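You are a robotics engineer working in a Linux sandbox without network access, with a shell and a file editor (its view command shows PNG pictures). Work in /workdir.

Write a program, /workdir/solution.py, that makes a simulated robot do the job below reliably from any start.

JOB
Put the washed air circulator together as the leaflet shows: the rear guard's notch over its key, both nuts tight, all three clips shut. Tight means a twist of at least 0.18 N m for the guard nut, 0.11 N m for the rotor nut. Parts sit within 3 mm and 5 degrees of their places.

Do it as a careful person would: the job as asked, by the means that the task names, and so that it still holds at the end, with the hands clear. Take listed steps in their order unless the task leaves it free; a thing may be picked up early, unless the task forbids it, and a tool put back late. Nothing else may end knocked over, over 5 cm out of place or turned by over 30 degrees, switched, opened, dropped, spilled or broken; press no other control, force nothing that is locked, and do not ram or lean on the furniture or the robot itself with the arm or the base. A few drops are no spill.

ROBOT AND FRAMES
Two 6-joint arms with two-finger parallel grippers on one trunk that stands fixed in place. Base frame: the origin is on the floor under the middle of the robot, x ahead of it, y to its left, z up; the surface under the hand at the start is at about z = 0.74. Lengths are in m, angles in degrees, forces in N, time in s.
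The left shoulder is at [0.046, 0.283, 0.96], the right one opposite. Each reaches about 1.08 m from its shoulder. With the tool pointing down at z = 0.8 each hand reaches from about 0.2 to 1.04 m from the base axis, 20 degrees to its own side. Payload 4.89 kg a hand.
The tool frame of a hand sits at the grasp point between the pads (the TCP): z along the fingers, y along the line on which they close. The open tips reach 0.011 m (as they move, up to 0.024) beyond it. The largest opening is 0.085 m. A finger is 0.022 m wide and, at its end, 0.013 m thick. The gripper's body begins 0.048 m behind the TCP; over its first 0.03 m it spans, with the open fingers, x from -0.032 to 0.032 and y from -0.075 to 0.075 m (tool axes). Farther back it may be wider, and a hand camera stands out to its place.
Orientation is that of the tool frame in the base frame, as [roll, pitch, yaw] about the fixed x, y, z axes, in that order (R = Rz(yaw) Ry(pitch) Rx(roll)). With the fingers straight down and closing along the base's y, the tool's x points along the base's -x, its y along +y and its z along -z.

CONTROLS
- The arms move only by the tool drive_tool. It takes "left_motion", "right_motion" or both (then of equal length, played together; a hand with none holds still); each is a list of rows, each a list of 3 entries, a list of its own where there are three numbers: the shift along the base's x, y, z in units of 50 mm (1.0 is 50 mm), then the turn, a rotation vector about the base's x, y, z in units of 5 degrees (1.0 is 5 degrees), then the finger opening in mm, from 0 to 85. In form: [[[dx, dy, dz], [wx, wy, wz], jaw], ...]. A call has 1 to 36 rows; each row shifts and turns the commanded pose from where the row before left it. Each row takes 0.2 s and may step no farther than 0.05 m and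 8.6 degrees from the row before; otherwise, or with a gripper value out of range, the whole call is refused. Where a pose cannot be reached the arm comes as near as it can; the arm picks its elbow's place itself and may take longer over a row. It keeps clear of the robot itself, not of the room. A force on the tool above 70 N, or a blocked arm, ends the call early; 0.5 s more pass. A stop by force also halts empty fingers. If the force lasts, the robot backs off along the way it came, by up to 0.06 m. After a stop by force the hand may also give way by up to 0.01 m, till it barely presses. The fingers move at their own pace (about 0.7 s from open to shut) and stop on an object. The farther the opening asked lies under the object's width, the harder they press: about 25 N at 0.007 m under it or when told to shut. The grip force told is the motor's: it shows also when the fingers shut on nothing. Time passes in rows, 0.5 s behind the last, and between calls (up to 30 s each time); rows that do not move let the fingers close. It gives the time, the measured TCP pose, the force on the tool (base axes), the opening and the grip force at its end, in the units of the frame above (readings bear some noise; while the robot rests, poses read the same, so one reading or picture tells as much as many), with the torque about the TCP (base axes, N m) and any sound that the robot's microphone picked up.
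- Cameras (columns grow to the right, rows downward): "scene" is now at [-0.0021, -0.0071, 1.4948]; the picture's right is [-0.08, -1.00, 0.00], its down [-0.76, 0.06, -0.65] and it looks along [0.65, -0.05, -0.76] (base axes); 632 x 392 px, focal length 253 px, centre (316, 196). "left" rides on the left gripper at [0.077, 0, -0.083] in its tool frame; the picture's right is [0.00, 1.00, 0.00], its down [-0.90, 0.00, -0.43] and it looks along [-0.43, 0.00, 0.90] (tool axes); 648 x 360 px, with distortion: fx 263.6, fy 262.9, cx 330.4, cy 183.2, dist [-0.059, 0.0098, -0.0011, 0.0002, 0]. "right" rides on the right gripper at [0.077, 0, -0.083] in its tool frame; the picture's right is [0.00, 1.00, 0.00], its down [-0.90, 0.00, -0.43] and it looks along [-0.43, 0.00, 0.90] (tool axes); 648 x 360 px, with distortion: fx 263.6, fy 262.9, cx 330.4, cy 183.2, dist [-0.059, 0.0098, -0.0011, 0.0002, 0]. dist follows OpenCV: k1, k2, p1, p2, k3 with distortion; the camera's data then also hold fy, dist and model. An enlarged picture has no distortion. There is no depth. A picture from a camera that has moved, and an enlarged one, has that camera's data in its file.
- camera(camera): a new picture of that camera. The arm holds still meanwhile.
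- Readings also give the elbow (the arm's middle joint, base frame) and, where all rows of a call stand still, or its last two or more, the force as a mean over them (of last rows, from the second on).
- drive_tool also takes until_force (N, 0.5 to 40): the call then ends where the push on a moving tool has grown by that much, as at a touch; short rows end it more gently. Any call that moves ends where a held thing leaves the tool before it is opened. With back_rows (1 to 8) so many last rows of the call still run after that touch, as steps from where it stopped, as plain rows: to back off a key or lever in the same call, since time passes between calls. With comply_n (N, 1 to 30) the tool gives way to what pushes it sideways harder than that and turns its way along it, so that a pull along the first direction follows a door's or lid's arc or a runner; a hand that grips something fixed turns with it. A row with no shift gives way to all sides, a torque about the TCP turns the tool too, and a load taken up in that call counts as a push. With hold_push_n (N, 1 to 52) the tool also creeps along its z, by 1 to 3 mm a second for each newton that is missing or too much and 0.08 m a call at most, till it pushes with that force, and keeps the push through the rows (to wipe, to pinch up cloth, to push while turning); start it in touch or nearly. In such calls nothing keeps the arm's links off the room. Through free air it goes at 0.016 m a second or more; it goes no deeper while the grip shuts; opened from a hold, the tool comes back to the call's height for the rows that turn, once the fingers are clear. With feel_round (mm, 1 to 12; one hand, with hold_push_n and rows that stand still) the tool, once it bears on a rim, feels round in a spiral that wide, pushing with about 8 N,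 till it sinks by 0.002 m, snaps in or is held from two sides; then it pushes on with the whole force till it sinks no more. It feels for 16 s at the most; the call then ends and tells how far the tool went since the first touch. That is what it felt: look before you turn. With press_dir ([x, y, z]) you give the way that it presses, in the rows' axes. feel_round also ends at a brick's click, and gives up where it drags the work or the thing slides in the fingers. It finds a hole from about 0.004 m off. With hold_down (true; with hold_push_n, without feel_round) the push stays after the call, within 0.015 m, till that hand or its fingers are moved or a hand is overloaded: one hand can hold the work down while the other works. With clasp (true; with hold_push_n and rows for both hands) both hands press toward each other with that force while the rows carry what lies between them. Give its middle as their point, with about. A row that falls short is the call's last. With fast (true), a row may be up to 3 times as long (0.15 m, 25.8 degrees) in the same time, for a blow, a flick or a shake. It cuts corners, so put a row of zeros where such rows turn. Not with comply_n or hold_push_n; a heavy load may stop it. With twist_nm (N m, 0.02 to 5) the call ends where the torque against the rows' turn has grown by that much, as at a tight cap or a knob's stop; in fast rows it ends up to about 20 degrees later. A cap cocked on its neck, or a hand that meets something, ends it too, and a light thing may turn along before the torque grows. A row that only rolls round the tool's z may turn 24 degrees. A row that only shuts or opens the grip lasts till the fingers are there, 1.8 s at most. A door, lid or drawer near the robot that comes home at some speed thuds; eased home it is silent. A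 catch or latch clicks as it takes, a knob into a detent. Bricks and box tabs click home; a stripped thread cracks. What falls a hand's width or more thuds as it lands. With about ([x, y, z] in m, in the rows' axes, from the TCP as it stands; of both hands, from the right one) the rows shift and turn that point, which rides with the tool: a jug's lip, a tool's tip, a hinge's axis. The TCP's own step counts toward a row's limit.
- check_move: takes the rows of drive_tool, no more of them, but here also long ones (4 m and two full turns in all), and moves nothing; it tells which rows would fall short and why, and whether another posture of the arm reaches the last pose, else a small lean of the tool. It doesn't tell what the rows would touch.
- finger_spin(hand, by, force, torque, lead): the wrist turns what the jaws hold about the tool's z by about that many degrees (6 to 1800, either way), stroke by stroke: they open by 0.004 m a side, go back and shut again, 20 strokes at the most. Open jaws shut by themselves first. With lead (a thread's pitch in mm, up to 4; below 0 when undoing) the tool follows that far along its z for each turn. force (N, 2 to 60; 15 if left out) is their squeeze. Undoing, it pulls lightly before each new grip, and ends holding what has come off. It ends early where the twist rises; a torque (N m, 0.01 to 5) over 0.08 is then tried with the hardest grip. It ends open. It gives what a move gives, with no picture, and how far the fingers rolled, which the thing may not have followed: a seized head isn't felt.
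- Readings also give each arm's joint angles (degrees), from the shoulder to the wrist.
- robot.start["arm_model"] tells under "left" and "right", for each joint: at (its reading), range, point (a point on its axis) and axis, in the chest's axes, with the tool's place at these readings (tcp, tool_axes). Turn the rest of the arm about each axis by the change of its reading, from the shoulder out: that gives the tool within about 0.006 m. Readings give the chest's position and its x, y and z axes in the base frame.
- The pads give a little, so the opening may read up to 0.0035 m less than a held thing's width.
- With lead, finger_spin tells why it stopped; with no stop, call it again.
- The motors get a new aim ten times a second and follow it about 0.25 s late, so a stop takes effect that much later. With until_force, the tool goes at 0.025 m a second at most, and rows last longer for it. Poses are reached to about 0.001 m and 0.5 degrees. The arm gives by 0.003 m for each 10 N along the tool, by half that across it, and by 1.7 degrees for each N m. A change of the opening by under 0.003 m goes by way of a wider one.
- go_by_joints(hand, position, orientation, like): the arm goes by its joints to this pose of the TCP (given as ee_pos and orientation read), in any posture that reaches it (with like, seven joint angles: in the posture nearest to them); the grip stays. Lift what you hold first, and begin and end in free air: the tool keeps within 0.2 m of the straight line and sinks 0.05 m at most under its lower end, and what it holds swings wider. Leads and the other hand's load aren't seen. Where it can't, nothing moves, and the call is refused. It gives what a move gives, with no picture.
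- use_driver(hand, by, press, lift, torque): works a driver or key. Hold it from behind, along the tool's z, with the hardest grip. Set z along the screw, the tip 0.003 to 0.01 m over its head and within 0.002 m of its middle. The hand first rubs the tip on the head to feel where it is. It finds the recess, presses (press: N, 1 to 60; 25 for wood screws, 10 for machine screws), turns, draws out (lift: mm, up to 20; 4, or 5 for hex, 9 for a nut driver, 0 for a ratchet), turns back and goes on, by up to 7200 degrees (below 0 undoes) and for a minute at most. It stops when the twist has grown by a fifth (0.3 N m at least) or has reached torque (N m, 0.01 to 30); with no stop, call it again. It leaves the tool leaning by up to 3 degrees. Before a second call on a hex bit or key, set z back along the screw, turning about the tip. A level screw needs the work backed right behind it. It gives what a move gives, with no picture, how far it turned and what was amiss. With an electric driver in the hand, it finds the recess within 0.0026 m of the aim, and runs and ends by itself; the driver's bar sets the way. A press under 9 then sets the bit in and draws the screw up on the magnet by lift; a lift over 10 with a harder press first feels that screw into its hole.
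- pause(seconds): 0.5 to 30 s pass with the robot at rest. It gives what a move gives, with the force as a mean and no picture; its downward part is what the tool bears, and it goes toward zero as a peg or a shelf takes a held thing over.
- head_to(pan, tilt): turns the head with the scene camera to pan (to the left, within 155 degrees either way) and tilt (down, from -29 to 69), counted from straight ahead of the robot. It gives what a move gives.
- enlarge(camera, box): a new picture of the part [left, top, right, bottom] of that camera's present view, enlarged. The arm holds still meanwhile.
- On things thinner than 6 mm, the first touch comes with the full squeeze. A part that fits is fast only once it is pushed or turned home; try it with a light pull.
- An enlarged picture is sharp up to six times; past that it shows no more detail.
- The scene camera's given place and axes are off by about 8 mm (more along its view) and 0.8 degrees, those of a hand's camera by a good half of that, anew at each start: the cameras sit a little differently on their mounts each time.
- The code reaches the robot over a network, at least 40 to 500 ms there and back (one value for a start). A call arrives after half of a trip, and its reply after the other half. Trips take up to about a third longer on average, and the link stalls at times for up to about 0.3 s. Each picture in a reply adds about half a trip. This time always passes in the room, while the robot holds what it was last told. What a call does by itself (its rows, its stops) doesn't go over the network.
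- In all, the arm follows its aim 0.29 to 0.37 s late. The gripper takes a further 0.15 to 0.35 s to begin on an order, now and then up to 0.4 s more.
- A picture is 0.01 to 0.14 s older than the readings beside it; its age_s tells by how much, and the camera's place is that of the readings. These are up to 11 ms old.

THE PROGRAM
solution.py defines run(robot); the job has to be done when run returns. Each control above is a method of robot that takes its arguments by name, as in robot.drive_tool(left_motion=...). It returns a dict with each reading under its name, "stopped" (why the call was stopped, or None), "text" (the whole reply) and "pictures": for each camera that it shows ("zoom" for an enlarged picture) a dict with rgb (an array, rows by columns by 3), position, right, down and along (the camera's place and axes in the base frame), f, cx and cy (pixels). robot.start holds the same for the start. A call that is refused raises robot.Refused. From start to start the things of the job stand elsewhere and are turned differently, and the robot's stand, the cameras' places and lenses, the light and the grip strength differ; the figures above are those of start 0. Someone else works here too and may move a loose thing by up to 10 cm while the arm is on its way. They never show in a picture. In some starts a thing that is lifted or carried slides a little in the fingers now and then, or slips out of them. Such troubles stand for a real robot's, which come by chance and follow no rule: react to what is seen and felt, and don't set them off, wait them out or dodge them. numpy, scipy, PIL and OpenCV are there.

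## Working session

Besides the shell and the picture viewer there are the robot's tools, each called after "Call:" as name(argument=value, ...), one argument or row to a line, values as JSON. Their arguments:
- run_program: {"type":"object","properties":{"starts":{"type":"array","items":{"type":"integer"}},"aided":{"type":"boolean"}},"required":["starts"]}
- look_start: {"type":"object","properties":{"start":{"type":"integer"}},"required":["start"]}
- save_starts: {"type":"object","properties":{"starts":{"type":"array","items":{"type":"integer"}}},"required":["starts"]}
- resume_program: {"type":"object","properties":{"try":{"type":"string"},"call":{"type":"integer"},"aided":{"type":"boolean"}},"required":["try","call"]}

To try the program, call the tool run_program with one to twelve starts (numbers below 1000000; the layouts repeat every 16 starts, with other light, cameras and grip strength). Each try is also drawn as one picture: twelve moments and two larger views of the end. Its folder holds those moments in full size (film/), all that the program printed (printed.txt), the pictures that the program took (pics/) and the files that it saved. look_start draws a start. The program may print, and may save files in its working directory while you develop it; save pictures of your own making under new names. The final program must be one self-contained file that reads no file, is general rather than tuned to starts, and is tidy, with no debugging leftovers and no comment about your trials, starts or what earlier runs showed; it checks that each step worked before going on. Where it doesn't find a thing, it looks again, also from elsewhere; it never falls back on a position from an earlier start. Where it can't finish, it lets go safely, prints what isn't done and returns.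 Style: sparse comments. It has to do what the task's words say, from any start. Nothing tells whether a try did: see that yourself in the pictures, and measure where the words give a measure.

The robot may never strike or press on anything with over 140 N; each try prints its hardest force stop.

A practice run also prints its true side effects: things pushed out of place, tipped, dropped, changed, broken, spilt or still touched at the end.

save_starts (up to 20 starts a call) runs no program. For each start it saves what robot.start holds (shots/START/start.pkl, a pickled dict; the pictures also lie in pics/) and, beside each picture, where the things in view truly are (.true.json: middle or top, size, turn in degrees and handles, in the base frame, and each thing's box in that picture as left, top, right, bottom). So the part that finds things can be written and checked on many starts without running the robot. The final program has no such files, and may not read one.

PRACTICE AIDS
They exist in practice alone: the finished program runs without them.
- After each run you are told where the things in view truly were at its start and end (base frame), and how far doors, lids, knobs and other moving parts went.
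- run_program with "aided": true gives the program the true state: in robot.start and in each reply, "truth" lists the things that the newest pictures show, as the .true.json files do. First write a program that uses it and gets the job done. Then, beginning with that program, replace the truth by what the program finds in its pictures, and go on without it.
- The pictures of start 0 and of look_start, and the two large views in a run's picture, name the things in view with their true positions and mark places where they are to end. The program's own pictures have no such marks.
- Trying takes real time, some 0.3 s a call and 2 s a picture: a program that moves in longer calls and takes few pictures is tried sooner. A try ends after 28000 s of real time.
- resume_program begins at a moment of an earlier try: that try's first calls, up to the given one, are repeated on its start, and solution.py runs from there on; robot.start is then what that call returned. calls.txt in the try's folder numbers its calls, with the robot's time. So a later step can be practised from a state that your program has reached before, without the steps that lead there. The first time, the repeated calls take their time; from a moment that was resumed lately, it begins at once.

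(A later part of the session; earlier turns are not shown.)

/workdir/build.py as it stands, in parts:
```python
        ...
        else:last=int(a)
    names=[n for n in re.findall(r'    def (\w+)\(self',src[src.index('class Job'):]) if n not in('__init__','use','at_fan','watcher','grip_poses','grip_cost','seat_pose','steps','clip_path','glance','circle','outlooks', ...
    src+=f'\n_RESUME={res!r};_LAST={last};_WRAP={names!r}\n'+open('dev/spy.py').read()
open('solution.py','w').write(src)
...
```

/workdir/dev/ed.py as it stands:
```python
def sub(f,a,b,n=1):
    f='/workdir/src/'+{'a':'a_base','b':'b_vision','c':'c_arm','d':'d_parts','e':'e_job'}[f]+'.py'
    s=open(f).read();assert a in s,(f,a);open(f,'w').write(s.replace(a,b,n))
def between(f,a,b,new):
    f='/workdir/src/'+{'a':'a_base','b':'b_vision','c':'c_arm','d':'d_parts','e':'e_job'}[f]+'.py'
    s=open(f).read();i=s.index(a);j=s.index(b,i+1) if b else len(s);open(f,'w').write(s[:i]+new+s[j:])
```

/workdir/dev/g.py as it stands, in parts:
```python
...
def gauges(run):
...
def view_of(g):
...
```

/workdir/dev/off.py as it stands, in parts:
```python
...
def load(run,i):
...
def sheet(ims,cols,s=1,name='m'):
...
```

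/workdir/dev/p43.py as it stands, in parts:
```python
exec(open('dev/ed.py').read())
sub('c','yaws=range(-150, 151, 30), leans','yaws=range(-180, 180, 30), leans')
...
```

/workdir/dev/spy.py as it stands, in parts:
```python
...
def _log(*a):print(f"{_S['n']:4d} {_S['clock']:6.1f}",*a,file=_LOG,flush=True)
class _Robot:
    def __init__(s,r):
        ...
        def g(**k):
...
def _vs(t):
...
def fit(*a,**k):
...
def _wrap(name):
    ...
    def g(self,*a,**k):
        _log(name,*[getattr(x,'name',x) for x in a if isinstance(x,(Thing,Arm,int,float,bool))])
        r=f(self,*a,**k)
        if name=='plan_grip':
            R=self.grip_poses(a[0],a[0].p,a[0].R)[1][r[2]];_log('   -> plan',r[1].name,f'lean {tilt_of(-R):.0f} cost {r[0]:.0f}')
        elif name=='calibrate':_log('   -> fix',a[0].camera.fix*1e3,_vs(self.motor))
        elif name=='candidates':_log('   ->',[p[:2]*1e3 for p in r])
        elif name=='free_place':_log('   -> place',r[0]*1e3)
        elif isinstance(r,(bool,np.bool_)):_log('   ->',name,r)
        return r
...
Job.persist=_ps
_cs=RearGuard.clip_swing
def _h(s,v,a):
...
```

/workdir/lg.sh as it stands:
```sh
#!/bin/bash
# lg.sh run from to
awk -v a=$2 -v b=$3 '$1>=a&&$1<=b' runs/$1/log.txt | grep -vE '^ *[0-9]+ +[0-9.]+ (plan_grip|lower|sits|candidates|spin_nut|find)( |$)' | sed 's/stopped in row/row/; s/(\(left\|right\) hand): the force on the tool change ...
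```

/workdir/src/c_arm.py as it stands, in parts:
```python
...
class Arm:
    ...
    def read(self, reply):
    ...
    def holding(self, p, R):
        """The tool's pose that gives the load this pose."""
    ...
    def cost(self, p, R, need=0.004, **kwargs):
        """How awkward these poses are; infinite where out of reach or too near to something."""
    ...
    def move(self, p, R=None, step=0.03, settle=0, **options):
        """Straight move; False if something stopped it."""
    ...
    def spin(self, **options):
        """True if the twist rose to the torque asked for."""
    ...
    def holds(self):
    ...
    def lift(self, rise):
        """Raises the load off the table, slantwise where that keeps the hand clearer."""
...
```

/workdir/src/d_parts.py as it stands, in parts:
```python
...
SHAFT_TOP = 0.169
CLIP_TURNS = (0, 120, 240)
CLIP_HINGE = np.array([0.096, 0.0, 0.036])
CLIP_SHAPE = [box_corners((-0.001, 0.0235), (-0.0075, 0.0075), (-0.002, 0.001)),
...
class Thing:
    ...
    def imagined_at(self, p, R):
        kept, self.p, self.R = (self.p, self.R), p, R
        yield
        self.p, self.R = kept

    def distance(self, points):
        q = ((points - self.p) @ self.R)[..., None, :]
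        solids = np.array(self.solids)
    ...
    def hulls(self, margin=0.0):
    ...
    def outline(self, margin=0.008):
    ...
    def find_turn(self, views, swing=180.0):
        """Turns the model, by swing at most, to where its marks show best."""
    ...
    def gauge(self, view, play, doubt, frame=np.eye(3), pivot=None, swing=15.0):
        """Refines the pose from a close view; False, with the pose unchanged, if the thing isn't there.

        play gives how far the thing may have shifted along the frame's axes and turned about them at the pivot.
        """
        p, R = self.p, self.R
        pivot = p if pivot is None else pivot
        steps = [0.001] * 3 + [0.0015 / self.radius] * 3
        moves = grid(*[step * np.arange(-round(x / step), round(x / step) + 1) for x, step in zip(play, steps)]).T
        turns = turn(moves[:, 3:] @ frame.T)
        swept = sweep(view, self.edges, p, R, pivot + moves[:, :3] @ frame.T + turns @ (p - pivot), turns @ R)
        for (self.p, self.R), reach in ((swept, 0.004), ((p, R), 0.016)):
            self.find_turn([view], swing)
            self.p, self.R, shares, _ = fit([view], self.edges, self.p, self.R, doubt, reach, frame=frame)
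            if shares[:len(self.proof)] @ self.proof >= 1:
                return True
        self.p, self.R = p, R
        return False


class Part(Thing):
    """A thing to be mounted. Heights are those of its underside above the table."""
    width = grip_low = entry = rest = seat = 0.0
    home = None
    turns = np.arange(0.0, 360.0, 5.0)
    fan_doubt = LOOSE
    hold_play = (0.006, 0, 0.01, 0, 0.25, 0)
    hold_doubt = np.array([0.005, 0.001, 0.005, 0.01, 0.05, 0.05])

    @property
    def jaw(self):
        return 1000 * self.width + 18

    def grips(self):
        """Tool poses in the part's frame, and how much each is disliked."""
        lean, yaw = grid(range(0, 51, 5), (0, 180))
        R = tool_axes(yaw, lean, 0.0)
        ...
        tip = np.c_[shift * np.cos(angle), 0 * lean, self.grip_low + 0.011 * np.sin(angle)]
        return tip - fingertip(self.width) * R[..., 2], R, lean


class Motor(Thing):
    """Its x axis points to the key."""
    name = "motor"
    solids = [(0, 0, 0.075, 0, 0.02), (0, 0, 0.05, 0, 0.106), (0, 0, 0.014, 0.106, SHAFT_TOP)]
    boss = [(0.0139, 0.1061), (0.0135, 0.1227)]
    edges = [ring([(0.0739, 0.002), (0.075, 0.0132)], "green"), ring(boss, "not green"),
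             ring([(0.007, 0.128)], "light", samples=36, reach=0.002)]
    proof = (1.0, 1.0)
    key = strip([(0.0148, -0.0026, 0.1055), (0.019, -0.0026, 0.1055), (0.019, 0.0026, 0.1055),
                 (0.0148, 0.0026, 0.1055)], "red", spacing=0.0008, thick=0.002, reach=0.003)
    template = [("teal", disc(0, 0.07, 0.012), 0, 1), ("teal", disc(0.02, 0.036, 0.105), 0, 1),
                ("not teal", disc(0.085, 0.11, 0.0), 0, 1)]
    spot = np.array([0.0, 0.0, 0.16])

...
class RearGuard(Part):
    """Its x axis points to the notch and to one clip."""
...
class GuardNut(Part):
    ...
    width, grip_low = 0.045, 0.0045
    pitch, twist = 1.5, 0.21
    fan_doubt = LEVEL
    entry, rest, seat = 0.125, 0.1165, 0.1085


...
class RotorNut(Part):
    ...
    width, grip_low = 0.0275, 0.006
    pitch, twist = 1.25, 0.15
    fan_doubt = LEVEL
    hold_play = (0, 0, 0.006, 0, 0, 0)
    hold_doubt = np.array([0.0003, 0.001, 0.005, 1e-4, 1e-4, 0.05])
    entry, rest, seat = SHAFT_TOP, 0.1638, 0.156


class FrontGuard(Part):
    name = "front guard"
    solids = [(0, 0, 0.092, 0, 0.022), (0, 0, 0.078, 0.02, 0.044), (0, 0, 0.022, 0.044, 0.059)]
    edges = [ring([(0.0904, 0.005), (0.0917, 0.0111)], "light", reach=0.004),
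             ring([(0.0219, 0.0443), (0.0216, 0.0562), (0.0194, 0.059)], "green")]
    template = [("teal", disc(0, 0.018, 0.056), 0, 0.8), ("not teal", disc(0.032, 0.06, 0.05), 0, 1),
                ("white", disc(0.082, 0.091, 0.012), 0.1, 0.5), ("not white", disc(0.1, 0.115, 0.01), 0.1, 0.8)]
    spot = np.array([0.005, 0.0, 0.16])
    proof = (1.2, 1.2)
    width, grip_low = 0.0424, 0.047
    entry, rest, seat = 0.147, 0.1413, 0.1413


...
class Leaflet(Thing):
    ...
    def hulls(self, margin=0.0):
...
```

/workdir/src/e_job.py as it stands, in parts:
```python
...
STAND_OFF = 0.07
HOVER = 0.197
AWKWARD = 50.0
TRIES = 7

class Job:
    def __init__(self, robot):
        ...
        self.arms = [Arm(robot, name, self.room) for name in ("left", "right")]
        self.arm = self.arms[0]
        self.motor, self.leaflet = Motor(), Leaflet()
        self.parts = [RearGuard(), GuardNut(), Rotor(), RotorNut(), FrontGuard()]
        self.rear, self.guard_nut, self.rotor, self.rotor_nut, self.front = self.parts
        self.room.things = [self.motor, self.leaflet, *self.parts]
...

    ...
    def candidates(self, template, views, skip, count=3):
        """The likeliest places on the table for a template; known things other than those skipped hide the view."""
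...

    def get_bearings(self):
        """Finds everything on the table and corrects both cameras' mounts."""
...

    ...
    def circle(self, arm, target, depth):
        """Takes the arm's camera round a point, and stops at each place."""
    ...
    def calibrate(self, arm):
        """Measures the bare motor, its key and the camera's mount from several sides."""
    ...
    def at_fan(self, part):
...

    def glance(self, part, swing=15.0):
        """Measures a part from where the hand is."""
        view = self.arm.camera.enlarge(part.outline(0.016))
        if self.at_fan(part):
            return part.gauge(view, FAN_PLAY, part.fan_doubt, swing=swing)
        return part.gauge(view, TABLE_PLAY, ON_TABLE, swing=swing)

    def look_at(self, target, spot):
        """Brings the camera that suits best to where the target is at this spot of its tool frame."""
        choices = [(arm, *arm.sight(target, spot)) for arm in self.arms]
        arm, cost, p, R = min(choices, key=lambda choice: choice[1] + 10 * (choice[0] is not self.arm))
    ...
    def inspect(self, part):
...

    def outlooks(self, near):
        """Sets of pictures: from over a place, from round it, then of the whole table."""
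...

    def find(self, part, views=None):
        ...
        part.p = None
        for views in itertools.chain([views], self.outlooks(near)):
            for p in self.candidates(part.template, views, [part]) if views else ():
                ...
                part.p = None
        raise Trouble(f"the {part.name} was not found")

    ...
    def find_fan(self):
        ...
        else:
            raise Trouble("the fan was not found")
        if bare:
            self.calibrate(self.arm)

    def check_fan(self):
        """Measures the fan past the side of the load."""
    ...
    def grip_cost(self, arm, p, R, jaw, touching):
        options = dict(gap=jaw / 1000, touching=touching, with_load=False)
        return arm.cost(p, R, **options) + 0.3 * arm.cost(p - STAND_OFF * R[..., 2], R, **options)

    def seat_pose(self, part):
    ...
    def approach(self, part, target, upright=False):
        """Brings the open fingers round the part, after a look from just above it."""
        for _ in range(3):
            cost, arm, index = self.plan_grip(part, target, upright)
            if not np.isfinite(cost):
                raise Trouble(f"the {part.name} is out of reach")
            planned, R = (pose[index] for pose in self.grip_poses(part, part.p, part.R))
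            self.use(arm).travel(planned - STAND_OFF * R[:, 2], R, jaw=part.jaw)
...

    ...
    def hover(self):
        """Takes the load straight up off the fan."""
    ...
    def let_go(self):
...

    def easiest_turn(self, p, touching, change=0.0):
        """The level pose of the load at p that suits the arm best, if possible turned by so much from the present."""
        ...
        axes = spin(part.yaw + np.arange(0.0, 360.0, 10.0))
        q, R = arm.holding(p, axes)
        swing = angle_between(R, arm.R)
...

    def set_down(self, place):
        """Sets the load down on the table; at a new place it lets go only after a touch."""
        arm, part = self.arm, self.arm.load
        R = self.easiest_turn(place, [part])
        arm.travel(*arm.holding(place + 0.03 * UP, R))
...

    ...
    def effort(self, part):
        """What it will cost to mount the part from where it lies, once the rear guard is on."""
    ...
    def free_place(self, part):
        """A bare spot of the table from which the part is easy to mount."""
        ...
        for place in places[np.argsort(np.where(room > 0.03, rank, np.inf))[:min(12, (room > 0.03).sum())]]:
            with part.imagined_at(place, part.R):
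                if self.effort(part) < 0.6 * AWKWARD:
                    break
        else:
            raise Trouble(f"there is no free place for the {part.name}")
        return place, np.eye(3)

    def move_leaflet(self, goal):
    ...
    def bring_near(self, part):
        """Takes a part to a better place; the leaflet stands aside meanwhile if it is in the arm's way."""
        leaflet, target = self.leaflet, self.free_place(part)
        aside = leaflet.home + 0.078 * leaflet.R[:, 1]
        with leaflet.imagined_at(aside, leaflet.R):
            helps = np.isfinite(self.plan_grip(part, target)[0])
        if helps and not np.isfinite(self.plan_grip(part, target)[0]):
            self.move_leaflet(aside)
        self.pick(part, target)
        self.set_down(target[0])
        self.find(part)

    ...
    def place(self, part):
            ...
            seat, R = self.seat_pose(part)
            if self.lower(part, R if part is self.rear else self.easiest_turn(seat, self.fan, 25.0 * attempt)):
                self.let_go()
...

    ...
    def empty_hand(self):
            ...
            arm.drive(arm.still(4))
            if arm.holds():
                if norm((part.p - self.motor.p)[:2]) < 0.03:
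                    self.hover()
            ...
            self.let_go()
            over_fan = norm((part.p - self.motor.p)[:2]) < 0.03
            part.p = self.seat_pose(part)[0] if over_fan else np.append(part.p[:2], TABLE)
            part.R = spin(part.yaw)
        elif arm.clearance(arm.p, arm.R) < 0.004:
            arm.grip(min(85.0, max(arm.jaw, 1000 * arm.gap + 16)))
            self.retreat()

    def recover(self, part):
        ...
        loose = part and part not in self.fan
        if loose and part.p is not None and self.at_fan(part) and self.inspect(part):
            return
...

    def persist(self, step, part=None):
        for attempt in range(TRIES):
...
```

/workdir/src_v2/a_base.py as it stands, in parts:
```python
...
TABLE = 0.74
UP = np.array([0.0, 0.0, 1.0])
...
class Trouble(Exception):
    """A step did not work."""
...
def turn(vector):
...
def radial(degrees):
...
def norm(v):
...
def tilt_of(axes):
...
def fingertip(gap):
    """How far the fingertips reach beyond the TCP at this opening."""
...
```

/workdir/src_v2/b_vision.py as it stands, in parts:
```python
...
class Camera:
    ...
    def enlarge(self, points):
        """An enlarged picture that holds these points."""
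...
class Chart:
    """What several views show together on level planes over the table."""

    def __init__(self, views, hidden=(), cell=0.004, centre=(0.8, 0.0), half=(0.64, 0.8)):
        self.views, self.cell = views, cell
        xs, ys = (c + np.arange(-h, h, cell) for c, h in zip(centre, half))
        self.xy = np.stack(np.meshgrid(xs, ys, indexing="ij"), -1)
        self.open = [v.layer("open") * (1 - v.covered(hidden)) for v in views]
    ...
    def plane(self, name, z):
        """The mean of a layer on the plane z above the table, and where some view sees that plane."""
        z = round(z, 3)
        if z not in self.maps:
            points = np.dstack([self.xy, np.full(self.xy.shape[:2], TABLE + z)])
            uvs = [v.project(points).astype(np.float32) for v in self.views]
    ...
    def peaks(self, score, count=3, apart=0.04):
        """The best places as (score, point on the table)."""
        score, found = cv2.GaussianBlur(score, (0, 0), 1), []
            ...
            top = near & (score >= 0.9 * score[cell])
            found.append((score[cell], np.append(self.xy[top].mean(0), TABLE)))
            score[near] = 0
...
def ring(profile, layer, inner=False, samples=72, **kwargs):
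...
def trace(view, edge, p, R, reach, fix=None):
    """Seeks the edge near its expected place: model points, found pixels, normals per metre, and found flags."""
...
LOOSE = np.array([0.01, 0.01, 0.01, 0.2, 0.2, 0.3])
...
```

```bash
cd /workdir; rm -rf src_v3; cp -r src src_v3; cat > /tmp/e.py <<'E'
exec(open('dev/ed.py').read())
sub('b','''    def __init__(self, views, hidden=(), cell=0.004, centre=(0.8, 0.0), half=(0.64, 0.8)):
        self.views, self.cell = views, cell
        xs, ys = (c + np.arange(-h, h, cell) for c, h in zip(centre, half))
''','''    def __init__(self, views, hidden=(), cell=0.004, level=TABLE):
        self.views, self.cell, self.level = views, cell, level
        xs, ys = np.arange(0.16, 1.44, cell), np.arange(-0.8, 0.8, cell)
''')
sub('b','on the plane z above the table, and','on the plane z above the level, and')
sub('b','np.full(self.xy.shape[:2], TABLE + z)','np.full(self.xy.shape[:2], self.level + z)')
sub('b','(score, point on the table)','(score, point)')
sub('b','np.append(self.xy[top].mean(0), TABLE)','np.append(self.xy[top].mean(0), self.level)')
sub('d','''    home = None
    turns = np.arange(0.0, 360.0, 5.0)
''','''    home = None
    turns = np.arange(0.0, 360.0, 5.0)
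    tilts = (15, 30)
''')
sub('d','''        return tip - fingertip(self.width) * R[..., 2], R, lean

''','''        return tip - fingertip(self.width) * R[..., 2], R, lean

    def seek(self, views):
        """Fits the part, which may lie askew, about its present place; False if it isn't there."""
        own = self.template[0][1].mean(0)
        pivot, fits = self.p + own, []
        for tilt, way in [(0, 0), *itertools.product(self.tilts, range(0, 360, 45))]:
            self.R = turn(np.radians(tilt) * radial(way))
            self.p = pivot - self.R @ own
            self.find_turn(views)
            p, R, shares, _ = fit(views, self.edges, self.p, self.R, LOOSE, 0.016, frame=self.R)
            fits.append((shares[:len(self.proof)] @ self.proof, p, R))
        merit, self.p, self.R = max(fits, key=lambda found: found[0])
        return merit > 0.8

''')
sub('d','''    pitch, twist = 1.25, 0.15
''','''    pitch, twist = 1.25, 0.15
    tilts = (45, 90)
''')
sub('e','''    def get_bearings(self):''','''    def stray_places(self, part, views):
        """The likeliest places, at any height, for a part that has fallen."""
        template = [patch for patch in part.template if patch[0] != "plain"]
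        hidden, peaks, places = self.leaflet.hulls(0.003), [], []
        for level in TABLE + np.arange(0.0, 0.2, 0.012):
            chart = Chart(views, hidden, level=level)
            peaks += chart.peaks(chart.score(template))
        for score, p in sorted(peaks, key=lambda peak: -peak[0]):
            if score > 0.05 and all(norm(p - other) > 0.04 for other in places):
                places.append(p)
        return places[:3]

    def get_bearings(self):''')
sub('e','''    def outlooks(self, near):''','''    def inspect_stray(self, part):
        """Measures a part that may lie askew from several sides."""
        middle, depth = part.p + part.height / 2 * UP, part.spot[2] + 0.04
        if not self.look_at(middle, np.array([0.0, 0.0, depth])):
            return False
        return part.seek([camera.enlarge(part.outline(0.025)) for camera in self.circle(self.arm, middle, depth)])

    def outlooks(self, near):''')
between('e','''        for views in itertools.chain([views], self.outlooks(near)):''','''        raise Trouble(f"the {part.name} was not found")''','''        for views in itertools.chain([views] if views else [], self.outlooks(near)):
            for p in self.candidates(part.template, views, [part]):
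                part.p, part.R = p, np.eye(3)
                if self.inspect(part):
                    return
            for p in self.stray_places(part, views) if len(views) > 2 else ():
                part.p, part.R = p, np.eye(3)
                if self.inspect_stray(part):
                    return
            part.p = None
''')
sub('e','''    def glance(self, part''','''    def is_astray(self, part):
        """Whether the part lies askew, or on something away from the shaft."""
        return tilt_of(part.R) > 8 or part.p[2] > TABLE + 0.006 and norm((part.p - self.motor.p)[:2]) > 0.015

    def glance(self, part''')
sub('e','''        else:
            raise Trouble("the fan was not found")
        if bare:
            self.calibrate(self.arm)
''','''        else:
            return False
        if bare:
            self.calibrate(self.arm)
        return True
''')
sub('e','''        return arm.cost(p, R, **options) + 0.3 * arm.cost(p - STAND_OFF * R[..., 2], R, **options)
''','''        cost = arm.cost(p, R, **options) + 0.3 * arm.cost(p - STAND_OFF * R[..., 2], R, **options)
        lowest = p[..., 2] - abs(R[..., 2, :]) @ [0.011, jaw / 2000 + 0.006, fingertip(jaw / 1000)]
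        return np.where(lowest > TABLE + 0.001, cost, np.inf)
''')
sub('e','''        if self.at_fan(part):
            lifted = self.hover()
        else:
            part.home = part.p
            lifted = arm.lift(0.03)
        if not lifted:
''','''        if not self.at_fan(part) and not self.is_astray(part):
            part.home = part.p
        if not (self.hover() if self.at_fan(part) else arm.lift(0.03)):
''')
sub('e','''        arm = self.arm
        return arm.move(arm.p + max(TABLE + HOVER - arm.load.p[2], 0.005) * UP, step=0.008, settle=1)
''','''        arm = self.arm
        rise = max(TABLE + HOVER - arm.load.outline(0.0)[:, 2].min(), 0.005)
        return arm.move(arm.p + rise * UP, step=0.005, until_force=8)
''')
sub('e','''            with part.imagined_at(place, part.R):
                if self.effort(part) < 0.6 * AWKWARD:
                    break
        else:
            raise Trouble(f"there is no free place for the {part.name}")
        return place, np.eye(3)
''','''            with part.imagined_at(place, spin(part.yaw)):
                if self.effort(part) < 0.6 * AWKWARD:
                    return part.p, part.R
        raise Trouble(f"there is no free place for the {part.name}")
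''')
sub('d','''        kept, self.p, self.R = (self.p, self.R), p, R
        yield
        self.p, self.R = kept
''','''        kept, self.p, self.R = (self.p, self.R), p, R
        try:
            yield
        finally:
            self.p, self.R = kept
''')
between('e','''            if arm.holds():
                if norm((part.p''','''            part.p = self.seat_pose(part)[0] if over_fan''','''            over_fan = norm((part.p - self.motor.p)[:2]) < 0.03
            if arm.holds() and (not over_fan or self.hover()):
                self.set_down(part.home)
                return
            self.let_go()
''')
between('e','''        if loose and part.p is not None and self.at_fan(part) and self.inspect(part):''','''    def persist''','''        seen = loose and part.p is not None and self.at_fan(part) and self.inspect(part)
        fan_known = seen or self.find_fan()
        if loose and not seen:
            self.find(part)
        if loose and self.is_astray(part):
            self.bring_near(part)
            fan_known = self.find_fan()
        if not fan_known:
            raise Trouble("the fan was not found")

''')
E
python3 /tmp/e.py; python3 - <<'E'
s=open('dev/spy.py').read()
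s=s.replace("_cs=RearGuard.clip_swing","""_sk=Part.seek
def _s2(s,v):
    p=s.p;t=_tm.process_time();r=_sk(s,v);_log('   seek',s.name,len(v),r,(p-[0,0,TABLE])*1e3,'->',(s.p-[0,0,TABLE])*1e3,f'tilt {tilt_of(s.R):.1f}',s.R[:,2]*100,_vs(s),f'{_tm.process_time()-t:.1f}s');return r
Part.seek=_s2
_cs=RearGuard.clip_swing""").replace("elif name=='candidates':_log('   ->',[p[:2]*1e3 for p in r])","elif name in('candidates','stray_places'):_log('   ->',*[(p-[0,0,TABLE])*1e3 for p in r])")
open('dev/spy.py','w').write(s)
s=open('build.py').read().replace("'clip_swing')","'clip_swing','is_astray')");open('build.py','w').write(s)
E
grep -n "Chart(" src/*.py; python3 build.py spy runs/039_start89/state9.pkl 11
```

```text
src/d_parts.py:325:        chart = Chart(views, cell=0.01)
src/e_job.py:48:        chart = Chart(views, hidden)
src/e_job.py:57:            chart = Chart(views, hidden, level=level)
src/e_job.py:359:        chart = Chart(self.survey(), cell=0.01)
resume call 161
```

Call:
resume_program(
  try="039_start89",
  call=171,
  aided=true,
)

```text
start 89: the program ran to its end; ended at 1591 s after 377 calls; force stops 0; side effects: none; picture: runs/040_start89/film.png
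truly, at the start (base frame, m): circulator motor middle [0.761, 0.176, 0.824], turned 119.0 degrees; rear wire guard middle [0.764, 0.517, 0.761], turned -106.0 degrees; rotor middle [0.957, -0.137, 0.754], turned -164.0 degrees; front wire guard middle [0.739, -0.077, 0.769], turned -101.0 degrees; guard nut middle [0.929, 0.198, 0.748], turned -57.0 degrees; rotor nut middle [0.868, 0.337, 0.751], turned 116.0 degrees; lower guard clip middle [0.652, 0.55, 0.777], turned to -0.0 degrees (shut 90.0, open 0.0); right guard clip middle [0.78, 0.415, 0.777], turned to -0.0 degrees (shut 90.0, open 0.0)
truly, at the end (base frame, m): circulator motor middle [0.76, 0.175, 0.824], turned 115.0 degrees; rear wire guard middle [0.751, 0.171, 0.866], turned 115.0 degrees; rotor middle [0.76, 0.17, 0.882], turned -148.0 degrees; front wire guard middle [0.739, -0.077, 0.769], turned -101.0 degrees; guard nut middle [0.76, 0.175, 0.856], turned 172.0 degrees; rotor nut middle [0.832, 0.372, 0.75], turned -38.0 degrees; lower guard clip middle [0.858, 0.221, 0.882], turned to -0.0 degrees (shut 90.0, open 0.0); left guard clip middle [0.75, 0.068, 0.882], turned to -0.0 degrees (shut 90.0, open 0.0); leaflet middle [1.115, 0.186, 0.873], turned -91.0 degrees
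truly, parts that move: lower guard clip turns from 90 (shut) to 0 (open) degrees: -0 at the start, -0 to -0 on the way, -0 at the end; right guard clip turns from 90 (shut) to 0 (open) degrees: -0 at the start, -0 to -0 on the way, -0 at the end; left guard clip turns from 90 (shut) to 0 (open) degrees: -0 at the start, -0 to -0 on the way, -0 at the end
Looking again, because the rotor nut is not where it was.
Looking again, because the rotor nut does not go on.
Looking again, because the rotor nut does not go on.
Looking again, because the rotor nut does not go on.
Looking again, because the rotor nut does not go on.
Looking again, because the rotor nut does not go on.
Stopped, because the rotor nut does not go on. Not done: rotor nut on, rotor nut tight.
Clearing away is not done: the left arm was stopped: stopped in row 24 (left hand): the held thing left the tool; the commanded pose is now the measured one.
```

```bash
cd /workdir; ./lg.sh 040_start89 161 290 190 | grep -v "gauge rear guard ok"
```

```text
 161 0.0 ===== 9 rotor nut on
 162 585.6 -> sits False
 162 585.6 -> plan left lean 0 cost 5
 162 585.6 -> plan left lean 0 cost 5
 164 590.3 gauge rotor nut FAIL [0] p [867.8 336.4 0. ] moved [0. 0. 0.] tilt 0.0 | err [ 31.8 -36.6 0.5] tt 180
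 164 590.3 !! TROUBLE the rotor nut is not where it was
 164 590.3 recover rotor nut
 164 590.3 empty_hand
 164 590.3 find_fan
 166 594.8 -> find_fan True
 168 600.3 gauge rotor nut FAIL [0] p [867.8 336.4 0. ] moved [0. 0. 0.] tilt 0.0 | err [ 31.8 -36.6 0.5] tt 180
 170 602.9 gauge rotor nut FAIL [0] p [867.8 336.4 0. ] moved [0. 0. 0.] tilt 0.0 | err [ 31.8 -36.6 0.5] tt 180
 172 605.4 -> [835.3 371.3 0. ] [ 990.8 -199.2 0. ] [978.8 -88.5 0. ]
 174 608.5 gauge rotor nut ok [84] p [837. 371.8 0. ] moved [1.6 0.4 0. ] tilt 0.0 | err [ 1. -1.2 0.5] tt 180
 174 608.5 -> sits False
 174 608.5 -> plan left lean 0 cost 0
 174 608.5 -> plan left lean 0 cost 0
 176 613.6 gauge rotor nut ok [77] p [837.1 372. 0. ] moved [0.1 0.3 0. ] tilt 0.0 | err [ 1.1 -1. 0.5] tt 180
 179 619.5 grip 0 gap 28.1
 181 621.3 gauge rotor nut HELD ok [96] p [837.4 370.9 31.5] moved [ 0.1 -0.9 1.1] tilt 0.0 | err [ 1.4 -1.1 1. ] tt 180
 185 629.3 gauge rotor nut HELD ok [80] p [759.7 173.5 197.6] moved [0.1 0.2 0.4] tilt 0.2 | err [ 1.6 -0.6 1.1] tt 180
 188 634.5 > drive_tool {'until_force': 3} row 4 FORCE's line, as far along as the tool got {} z 0.9389 gap 0.0281 F [0.0, -0.1, 0.8]
 189 651.9 > drive_tool {'hold_push_n': 6, 'feel_round': 3, 'press_dir': [0, 0, -1]} None {'the left tool went since the first touch': [-0.0029, -0.0005, 0.0]} z 0.9387 gap 0.0281 F [1.2, -1
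 190 653.0 > drive_tool {'until_force': 3} row 3 FORCE's line, as far along as the tool got {} z 0.9387 gap 0.0281 F [0.0, 0.4, 1.5]
 190 653.0 -> lower False
 192 655.0 gauge rotor nut HELD ok [83] p [755.9 173.9 197.2] moved [-0. -0.6 -0.1] tilt 0.1 | err [ 0.9 -1. 1.7] tt 180
 196 660.7 gauge rotor nut HELD ok [75] p [759.3 175.6 197.1] moved [0.4 0.5 0.5] tilt 0.0 | err [ 1.3 -1.4 1.6] tt 180
 199 665.9 > drive_tool {'until_force': 3} row 4 FORCE's line, as far along as the tool got {} z 0.9387 gap 0.0281 F [0.2, 0.6, 0.1]
 200 683.3 > drive_tool {'hold_push_n': 6, 'feel_round': 3, 'press_dir': [0, 0, -1]} None {'the left tool went since the first touch': [-0.0003, -0.0028, 0.0]} z 0.9388 gap 0.0275 F [2.0, -0
 201 684.5 > drive_tool {'until_force': 3} row 3 FORCE's line, as far along as the tool got {} z 0.9389 gap 0.0275 F [0.4, 0.5, 0.8]
 201 684.5 -> lower False
 203 686.4 gauge rotor nut HELD ok [77] p [758.5 172.1 197.5] moved [-0. -0.2 0.3] tilt 0.2 | err [ 1.4 -1.9 2. ] tt 180
 207 692.5 gauge rotor nut HELD ok [83] p [758.7 175.7 195.5] moved [ 0.1 -0.1 -1.2] tilt 0.1 | err [ 1.7 -0.3 1. ] tt 180
 210 697.8 > drive_tool {'until_force': 3} row 4 FORCE's line, as far along as the tool got {} z 0.9388 gap 0.0275 F [0.5, 0.6, 0.4]
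 211 715.3 > drive_tool {'hold_push_n': 6, 'feel_round': 3, 'press_dir': [0, 0, -1]} None {'the left tool went since the first touch': [-0.0029, -0.0003, 0.0]} z 0.9387 gap 0.0275 F [1.9, -1
 212 716.4 > drive_tool {'until_force': 3} row 3 FORCE's line, as far along as the tool got {} z 0.9388 gap 0.0275 F [0.2, -0.2, 1.1]
 212 716.4 -> lower False
 214 718.4 gauge rotor nut HELD ok [81] p [755.5 174.8 196.5] moved [ 0.1 -0.2 0.1] tilt 0.2 | err [ 1.5 -0.2 1. ] tt 180
 218 725.4 gauge rotor nut HELD ok [83] p [760. 175. 198.] moved [ 0.4 -0. 1.5] tilt 0.3 | err [-0.1 -2. 2.5] tt 180
 221 730.3 > drive_tool {'until_force': 3} row 3 FORCE's line, as far along as the tool got {} z 0.9387 gap 0.0275 F [-0.6, -0.6, 0.5]
 222 747.7 > drive_tool {'hold_push_n': 6, 'feel_round': 3, 'press_dir': [0, 0, -1]} None {'the left tool went since the first touch': [0.0002, -0.0027, 0.0]} z 0.9386 gap 0.0275 F [2.0, -1.
 223 748.9 > drive_tool {'until_force': 3} row 3 FORCE's line, as far along as the tool got {} z 0.9386 gap 0.0275 F [-1.0, 0.0, 1.4]
 223 748.9 -> lower False
 225 750.8 gauge rotor nut HELD ok [77] p [759.2 172. 196.6] moved [ 0. -0.1 -0.3] tilt 0.1 | err [ 0.2 -2. 2.1] tt 180
 225 750.8 !! TROUBLE the rotor nut does not go on
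 225 750.8 recover rotor nut
 225 750.8 empty_hand
 227 753.6 set_down
 229 759.2 gauge rotor nut HELD ok [96] p [837. 371.6 28.7] moved [-0. -0.3 -1.3] tilt 0.1 | err [ 2. -0.4 0.2] tt 180
 230 762.4 > drive_tool {'until_force': 3} row 11 FORCE's line, as far along as the tool got {} z 0.7698 gap 0.0275 F [-0.2, -0.3, 0.5]
 232 765.9 find_fan
 234 769.5 -> find_fan True
 236 773.6 gauge rotor nut ok [81] p [836. 371.6 0. ] moved [-1. -0.4 0. ] tilt 0.0 | err [ 1. -0.4 0.5] tt 180
 236 773.6 -> sits False
 236 773.6 -> plan left lean 0 cost 0
 236 773.6 -> plan left lean 0 cost 0
 238 777.8 gauge rotor nut ok [79] p [836.2 371.7 0. ] moved [0.2 0.1 0. ] tilt 0.0 | err [ 1.2 -0.3 0.5] tt 180
 241 783.7 grip 0 gap 27.5
 243 785.5 gauge rotor nut HELD ok [96] p [836.1 371. 31. ] moved [ 0.1 -0.7 0.8] tilt 0.0 | err [ 2.1 -0. 0.5] tt 180
 247 793.3 gauge rotor nut HELD ok [81] p [760.1 174.5 197. ] moved [0.1 0. 0.6] tilt 0.2 | err [ 1. -0.5 1.5] tt 179
 250 798.5 > drive_tool {'until_force': 3} row 4 FORCE's line, as far along as the tool got {} z 0.9392 gap 0.0275 F [0.5, 0.3, 1.3]
 251 815.9 > drive_tool {'hold_push_n': 6, 'feel_round': 3, 'press_dir': [0, 0, -1]} None {'the left tool went since the first touch': [-0.003, 0.0, 0.0]} z 0.9394 gap 0.0275 F [0.1, -2.1, 5
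 252 817.1 > drive_tool {'until_force': 3} row 3 FORCE's line, as far along as the tool got {} z 0.9395 gap 0.0275 F [0.4, -0.9, 2.0]
 252 817.1 -> lower False
 254 819.1 gauge rotor nut HELD ok [70] p [756.9 175.9 196.4] moved [ 0. -0.1 -0.4] tilt 0.2 | err [ 1.9 -1.1 0.9] tt 180
 258 824.7 gauge rotor nut HELD ok [81] p [759.8 175.2 196.7] moved [ 0. -0.1 0.5] tilt 0.2 | err [ 0.8 -1.8 1.2] tt 179
 261 829.8 > drive_tool {'until_force': 3} row 3 FORCE's line, as far along as the tool got {} z 0.9394 gap 0.0275 F [-0.5, -0.4, 0.2]
 262 847.2 > drive_tool {'hold_push_n': 6, 'feel_round': 3, 'press_dir': [0, 0, -1]} None {'the left tool went since the first touch': [0.0007, -0.0028, 0.0]} z 0.9391 gap 0.0275 F [0.5, 2.0
 263 848.4 > drive_tool {'until_force': 3} row 3 FORCE's line, as far along as the tool got {} z 0.9392 gap 0.0275 F [-0.7, 0.0, 0.5]
 263 848.4 -> lower False
 265 850.4 gauge rotor nut HELD ok [75] p [759.6 171.5 197.2] moved [0.1 0.1 0.3] tilt 0.1 | err [ 0.7 -1.5 1.7] tt 180
 269 856.5 gauge rotor nut HELD ok [85] p [758.7 174. 196.3] moved [ 0.1 -0.2 -1.2] tilt 0.2 | err [1.7 0. 0.8] tt 179
 272 861.8 > drive_tool {'until_force': 3} row 4 FORCE's line, as far along as the tool got {} z 0.9395 gap 0.0275 F [0.3, -0.5, 0.4]
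 273 879.2 > drive_tool {'hold_push_n': 6, 'feel_round': 3, 'press_dir': [0, 0, -1]} None {'the left tool went since the first touch': [-0.003, -0.0005, 0.0]} z 0.9394 gap 0.0275 F [0.1, -0.
 274 880.4 > drive_tool {'until_force': 3} row 3 FORCE's line, as far along as the tool got {} z 0.9395 gap 0.0275 F [0.1, 0.4, 2.5]
 274 880.4 -> lower False
 276 882.4 gauge rotor nut HELD ok [81] p [755.7 174.6 197.1] moved [ 0.1 -0.1 0.1] tilt 0.2 | err [ 1.7 -0.4 0.6] tt 180
 280 889.5 gauge rotor nut HELD ok [77] p [759.2 175.8 198.5] moved [ 0.3 -0. 1.4] tilt 0.2 | err [ 0.2 -2.2 2. ] tt 180
 283 894.5 > drive_tool {'until_force': 3} row 3 FORCE's line, as far along as the tool got {} z 0.9394 gap 0.0275 F [0.3, -0.5, 1.4]
 284 911.9 > drive_tool {'hold_push_n': 6, 'feel_round': 3, 'press_dir': [0, 0, -1]} None {'the left tool went since the first touch': [-0.0004, -0.0031, 0.0001]} z 0.9394 gap 0.0275 F [0.7,
 285 913.1 > drive_tool {'until_force': 3} row 3 FORCE's line, as far along as the tool got {} z 0.9395 gap 0.0275 F [-0.8, 0.4, 1.4]
 285 913.1 -> lower False
 287 915.0 gauge rotor nut HELD ok [77] p [759.1 172.8 196.2] moved [ 0.1 -0. -0.6] tilt 0.1 | err [ 0.1 -2.2 1.7] tt 180
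 287 915.0 !! TROUBLE the rotor nut does not go on
 287 915.0 recover rotor nut
 287 915.0 empty_hand
 289 917.8 set_down
```

```bash
cd /workdir; python3 dev/g.py 040_start89:174,176 039_start89:164 039_start89:48,46,44,49,50,47 2>/dev/null || { grep "gauge rotor nut ok" runs/039_start89/log.txt | head -2; grep "gauge guard nut ok" runs/039_start89/log.txt | head -2; }; python3 - <<'E'
exec(open('dev/g.py').read().split("if __name__")[0])
ims=[]
G={g['n']:g for g in gauges('040_start89')}
ims+=[view_of(G[n]).rgb for n in (174,176,181)]
for r in ('039_start89','039_start95','039_start90'):
    G=gauges(r)
    ims+=[view_of(next(g for g in G if g['name']==nm)).rgb for nm in ('rotor nut',)]
for r in ('039_start89','039_start95','039_start90'):
    G=gauges(r)
    ims+=[view_of(next(g for g in G if g['name']==nm)).rgb for nm in ('guard nut',)]
sheet(ims,3)
E
```

```text
(no output)
```

View /workdir/pics/m.png

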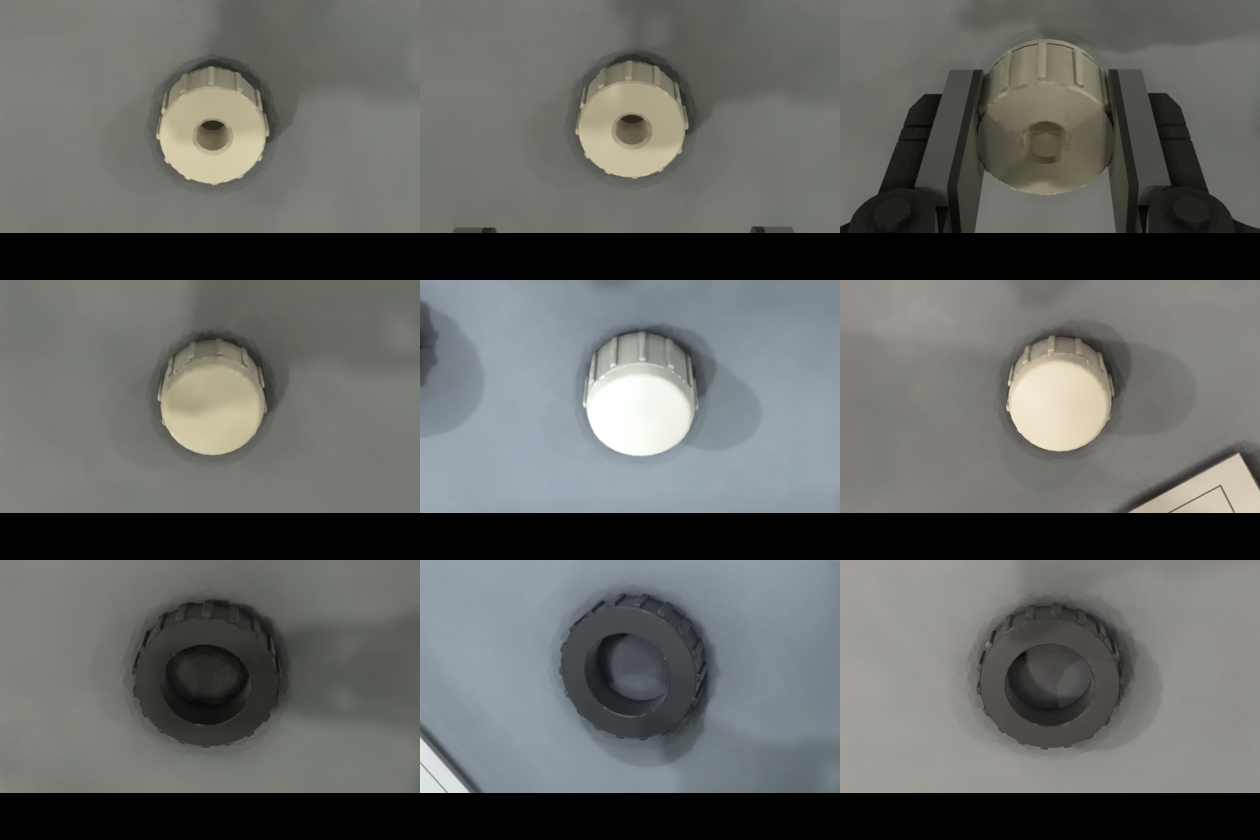

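```bash
cd /workdir; cat > /tmp/e.py <<'E'
exec(open('dev/ed.py').read())
sub('d','''    tilts = (45, 90)
''','''    tilts = (25, 60, 90)
''')
sub('d','''    pitch, twist = 1.5, 0.21
''','''    pitch, twist = 1.5, 0.21
    tilts = (25, 60, 90)
''')
sub('d','''    entry, rest, seat = SHAFT_TOP, 0.1638, 0.156
''','''    entry, rest, seat = SHAFT_TOP, 0.1638, 0.156
    bore = ring([(0.0042, 0.021)], "light", inner=True, samples=24, either_way=True)

    def grips(self):
        """From the cap's end and, for a nut that lies upside down, from the open end."""
        p, R, dislike = super().grips()
        return np.r_[p, p @ OVERTURN + self.height * UP], np.r_[R, OVERTURN @ R], np.r_[dislike, dislike]

    def gauge(self, view, *args, **kwargs):
        found = super().gauge(view, *args, **kwargs)
        if found and not self.in_hand and tilt_of(self.R) < 8:
            if trace(view, self.bore, self.p, self.R, 0.002)[3].sum() > 16:
                self.p, self.R = self.p + self.height * self.R[:, 2], self.R @ OVERTURN
        return found
''')
sub('d','CLIP_TURNS = (0, 120, 240)\n','OVERTURN = np.diag([1.0, -1.0, -1.0])\nCLIP_TURNS = (0, 120, 240)\n')
between('e','    def easiest_turn(','        q, R = arm.holding(p, axes)','''    def easiest_turn(self, p, R, touching, change=0.0):
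        """The turn of the load about its axis that suits the arm best, if possible so far from the present one."""
        arm, part = self.arm, self.arm.load
        axes = R @ spin(np.arange(0.0, 360.0, 5.0))
''')
sub('e','''    def set_down(self, place):''','''    def set_down(self, place, R):''')
sub('e','self.easiest_turn(place, [part])','self.easiest_turn(place, R, [part])')
sub('e','self.easiest_turn(seat, self.fan,','self.easiest_turn(seat, R, self.fan,')
sub('e','self.set_down(part.home)','self.set_down(part.home, np.eye(3))')
sub('e','self.set_down(target[0])','self.set_down(*target)')
sub('e','''        leaflet, target = self.leaflet, self.free_place(part)
''','''        leaflet, target = self.leaflet, self.free_place(part)
        if tilt_of(part.R) > 135:
            # The wrist can turn it over only by way of its side.
            target = target[0] + part.radius * UP, turn([0.0, np.pi / 2, 0.0])
''')
sub('e','''        if loose and self.is_astray(part):
            self.bring_near(part)
            fan_known = self.find_fan()
''','''        for _ in range(3):
            if loose and self.is_astray(part):
                self.bring_near(part)
                fan_known = self.find_fan()
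''')
sub('e','TRIES = 7','TRIES = 9')
E
python3 /tmp/e.py; cat > /tmp/t.py <<'E'
exec(open('dev/g.py').read().split("if __name__")[0])
for r in sorted(glob.glob('runs/03[5-9]*/gauges.pkl'))+['runs/040_start89/gauges.pkl']:
    r=r.split('/')[1];out=[]
    for g in gauges(r):
        if g['name']=='rotor nut' and g['ok'] and not g['held']:
            out.append(trace(view_of(g),RotorNut.bore,g['p'],g['R'],.002)[3].sum())
    print(r,*out)
E
python3 /tmp/t.py
```

```text
035_start56 0 3 0 0 0 0 0 0 0 0 0
035_start57 0 0 0 0 0 0 0 0 0
035_start67 0 0 0 0 0 0 0 0 0
035_start68 0 4 0 0 0 0 0 0 0 0 0
035_start74 0 0 0 0 0 0 0 0 0
035_start79 0 0 0 0 0 0 0 0 0 0 0
036_start80 0 0 0 0 0 0 0 0 0
036_start81 0 0 0 0 0 0 0 0 0
036_start82 0 0 0 0 0 0 0 0 0 0 0
036_start83 0 0 0 0 0 0 0 0 0
036_start84 0 0 0 0 0 0 0 0 0 0 0
036_start85 0 0 0 0 0 0 0 0 0
036_start86 0 0 0 0 0 0 0 0 0
036_start87 0 0 0 0 0 0 0 0 0
039_start102 0 0 0 0 0 0 0 0 0
039_start88 0 0 0 0 0 0 0 0 0 0 0
039_start89 0 2
039_start90 0 0 0 0 0 0 0 0 0 0 0
039_start91 0 0 0 0 0 0 0 0 0
039_start92 0 0 0 0 0 0 0 0 0
039_start93 0 0 0 0 0 0 0 0 0
039_start94 0 0 0 0 0 0 0 0 0
039_start95 0 5 0 0 0 0 0 0 0
040_start89 24 24 24 24 24 24 24 23 24 24 24 23
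```

```bash
cd /workdir; python3 build.py spy runs/039_start89/state9.pkl 10
```

```text
resume call 161
```

Call:
resume_program(
  try="039_start89",
  call=171,
  aided=true,
)

```text
start 89: the program ran to its end; ended at 888 s after 134 calls; force stops 0; side effects: none; picture: runs/041_start89/film.png
truly, at the start (base frame, m): circulator motor middle [0.761, 0.176, 0.824], turned 119.0 degrees; rear wire guard middle [0.764, 0.517, 0.761], turned -106.0 degrees; rotor middle [0.957, -0.137, 0.754], turned -164.0 degrees; front wire guard middle [0.739, -0.077, 0.769], turned -101.0 degrees; guard nut middle [0.929, 0.198, 0.748], turned -57.0 degrees; rotor nut middle [0.868, 0.337, 0.751], turned 116.0 degrees; lower guard clip middle [0.652, 0.55, 0.777], turned to -0.0 degrees (shut 90.0, open 0.0); right guard clip middle [0.78, 0.415, 0.777], turned to -0.0 degrees (shut 90.0, open 0.0)
truly, at the end (base frame, m): circulator motor middle [0.76, 0.175, 0.824], turned 115.0 degrees; rear wire guard middle [0.751, 0.171, 0.866], turned 115.0 degrees; rotor middle [0.76, 0.17, 0.882], turned -148.0 degrees; front wire guard middle [0.739, -0.077, 0.769], turned -101.0 degrees; guard nut middle [0.76, 0.175, 0.856], turned 172.0 degrees; rotor nut middle [0.76, 0.175, 0.914], turned -95.0 degrees; right guard clip middle [0.672, 0.237, 0.882], turned to -0.0 degrees (shut 90.0, open 0.0)
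truly, parts that move: lower guard clip turns from 90 (shut) to 0 (open) degrees: -0 at the start, -0 to -0 on the way, -0 at the end; right guard clip turns from 90 (shut) to 0 (open) degrees: -0 at the start, -0 to -0 on the way, -0 at the end; left guard clip turns from 90 (shut) to 0 (open) degrees: -0 at the start, -0 to -0 on the way, -0 at the end
Looking again, because the rotor nut is not where it was.
The air circulator is assembled.
```

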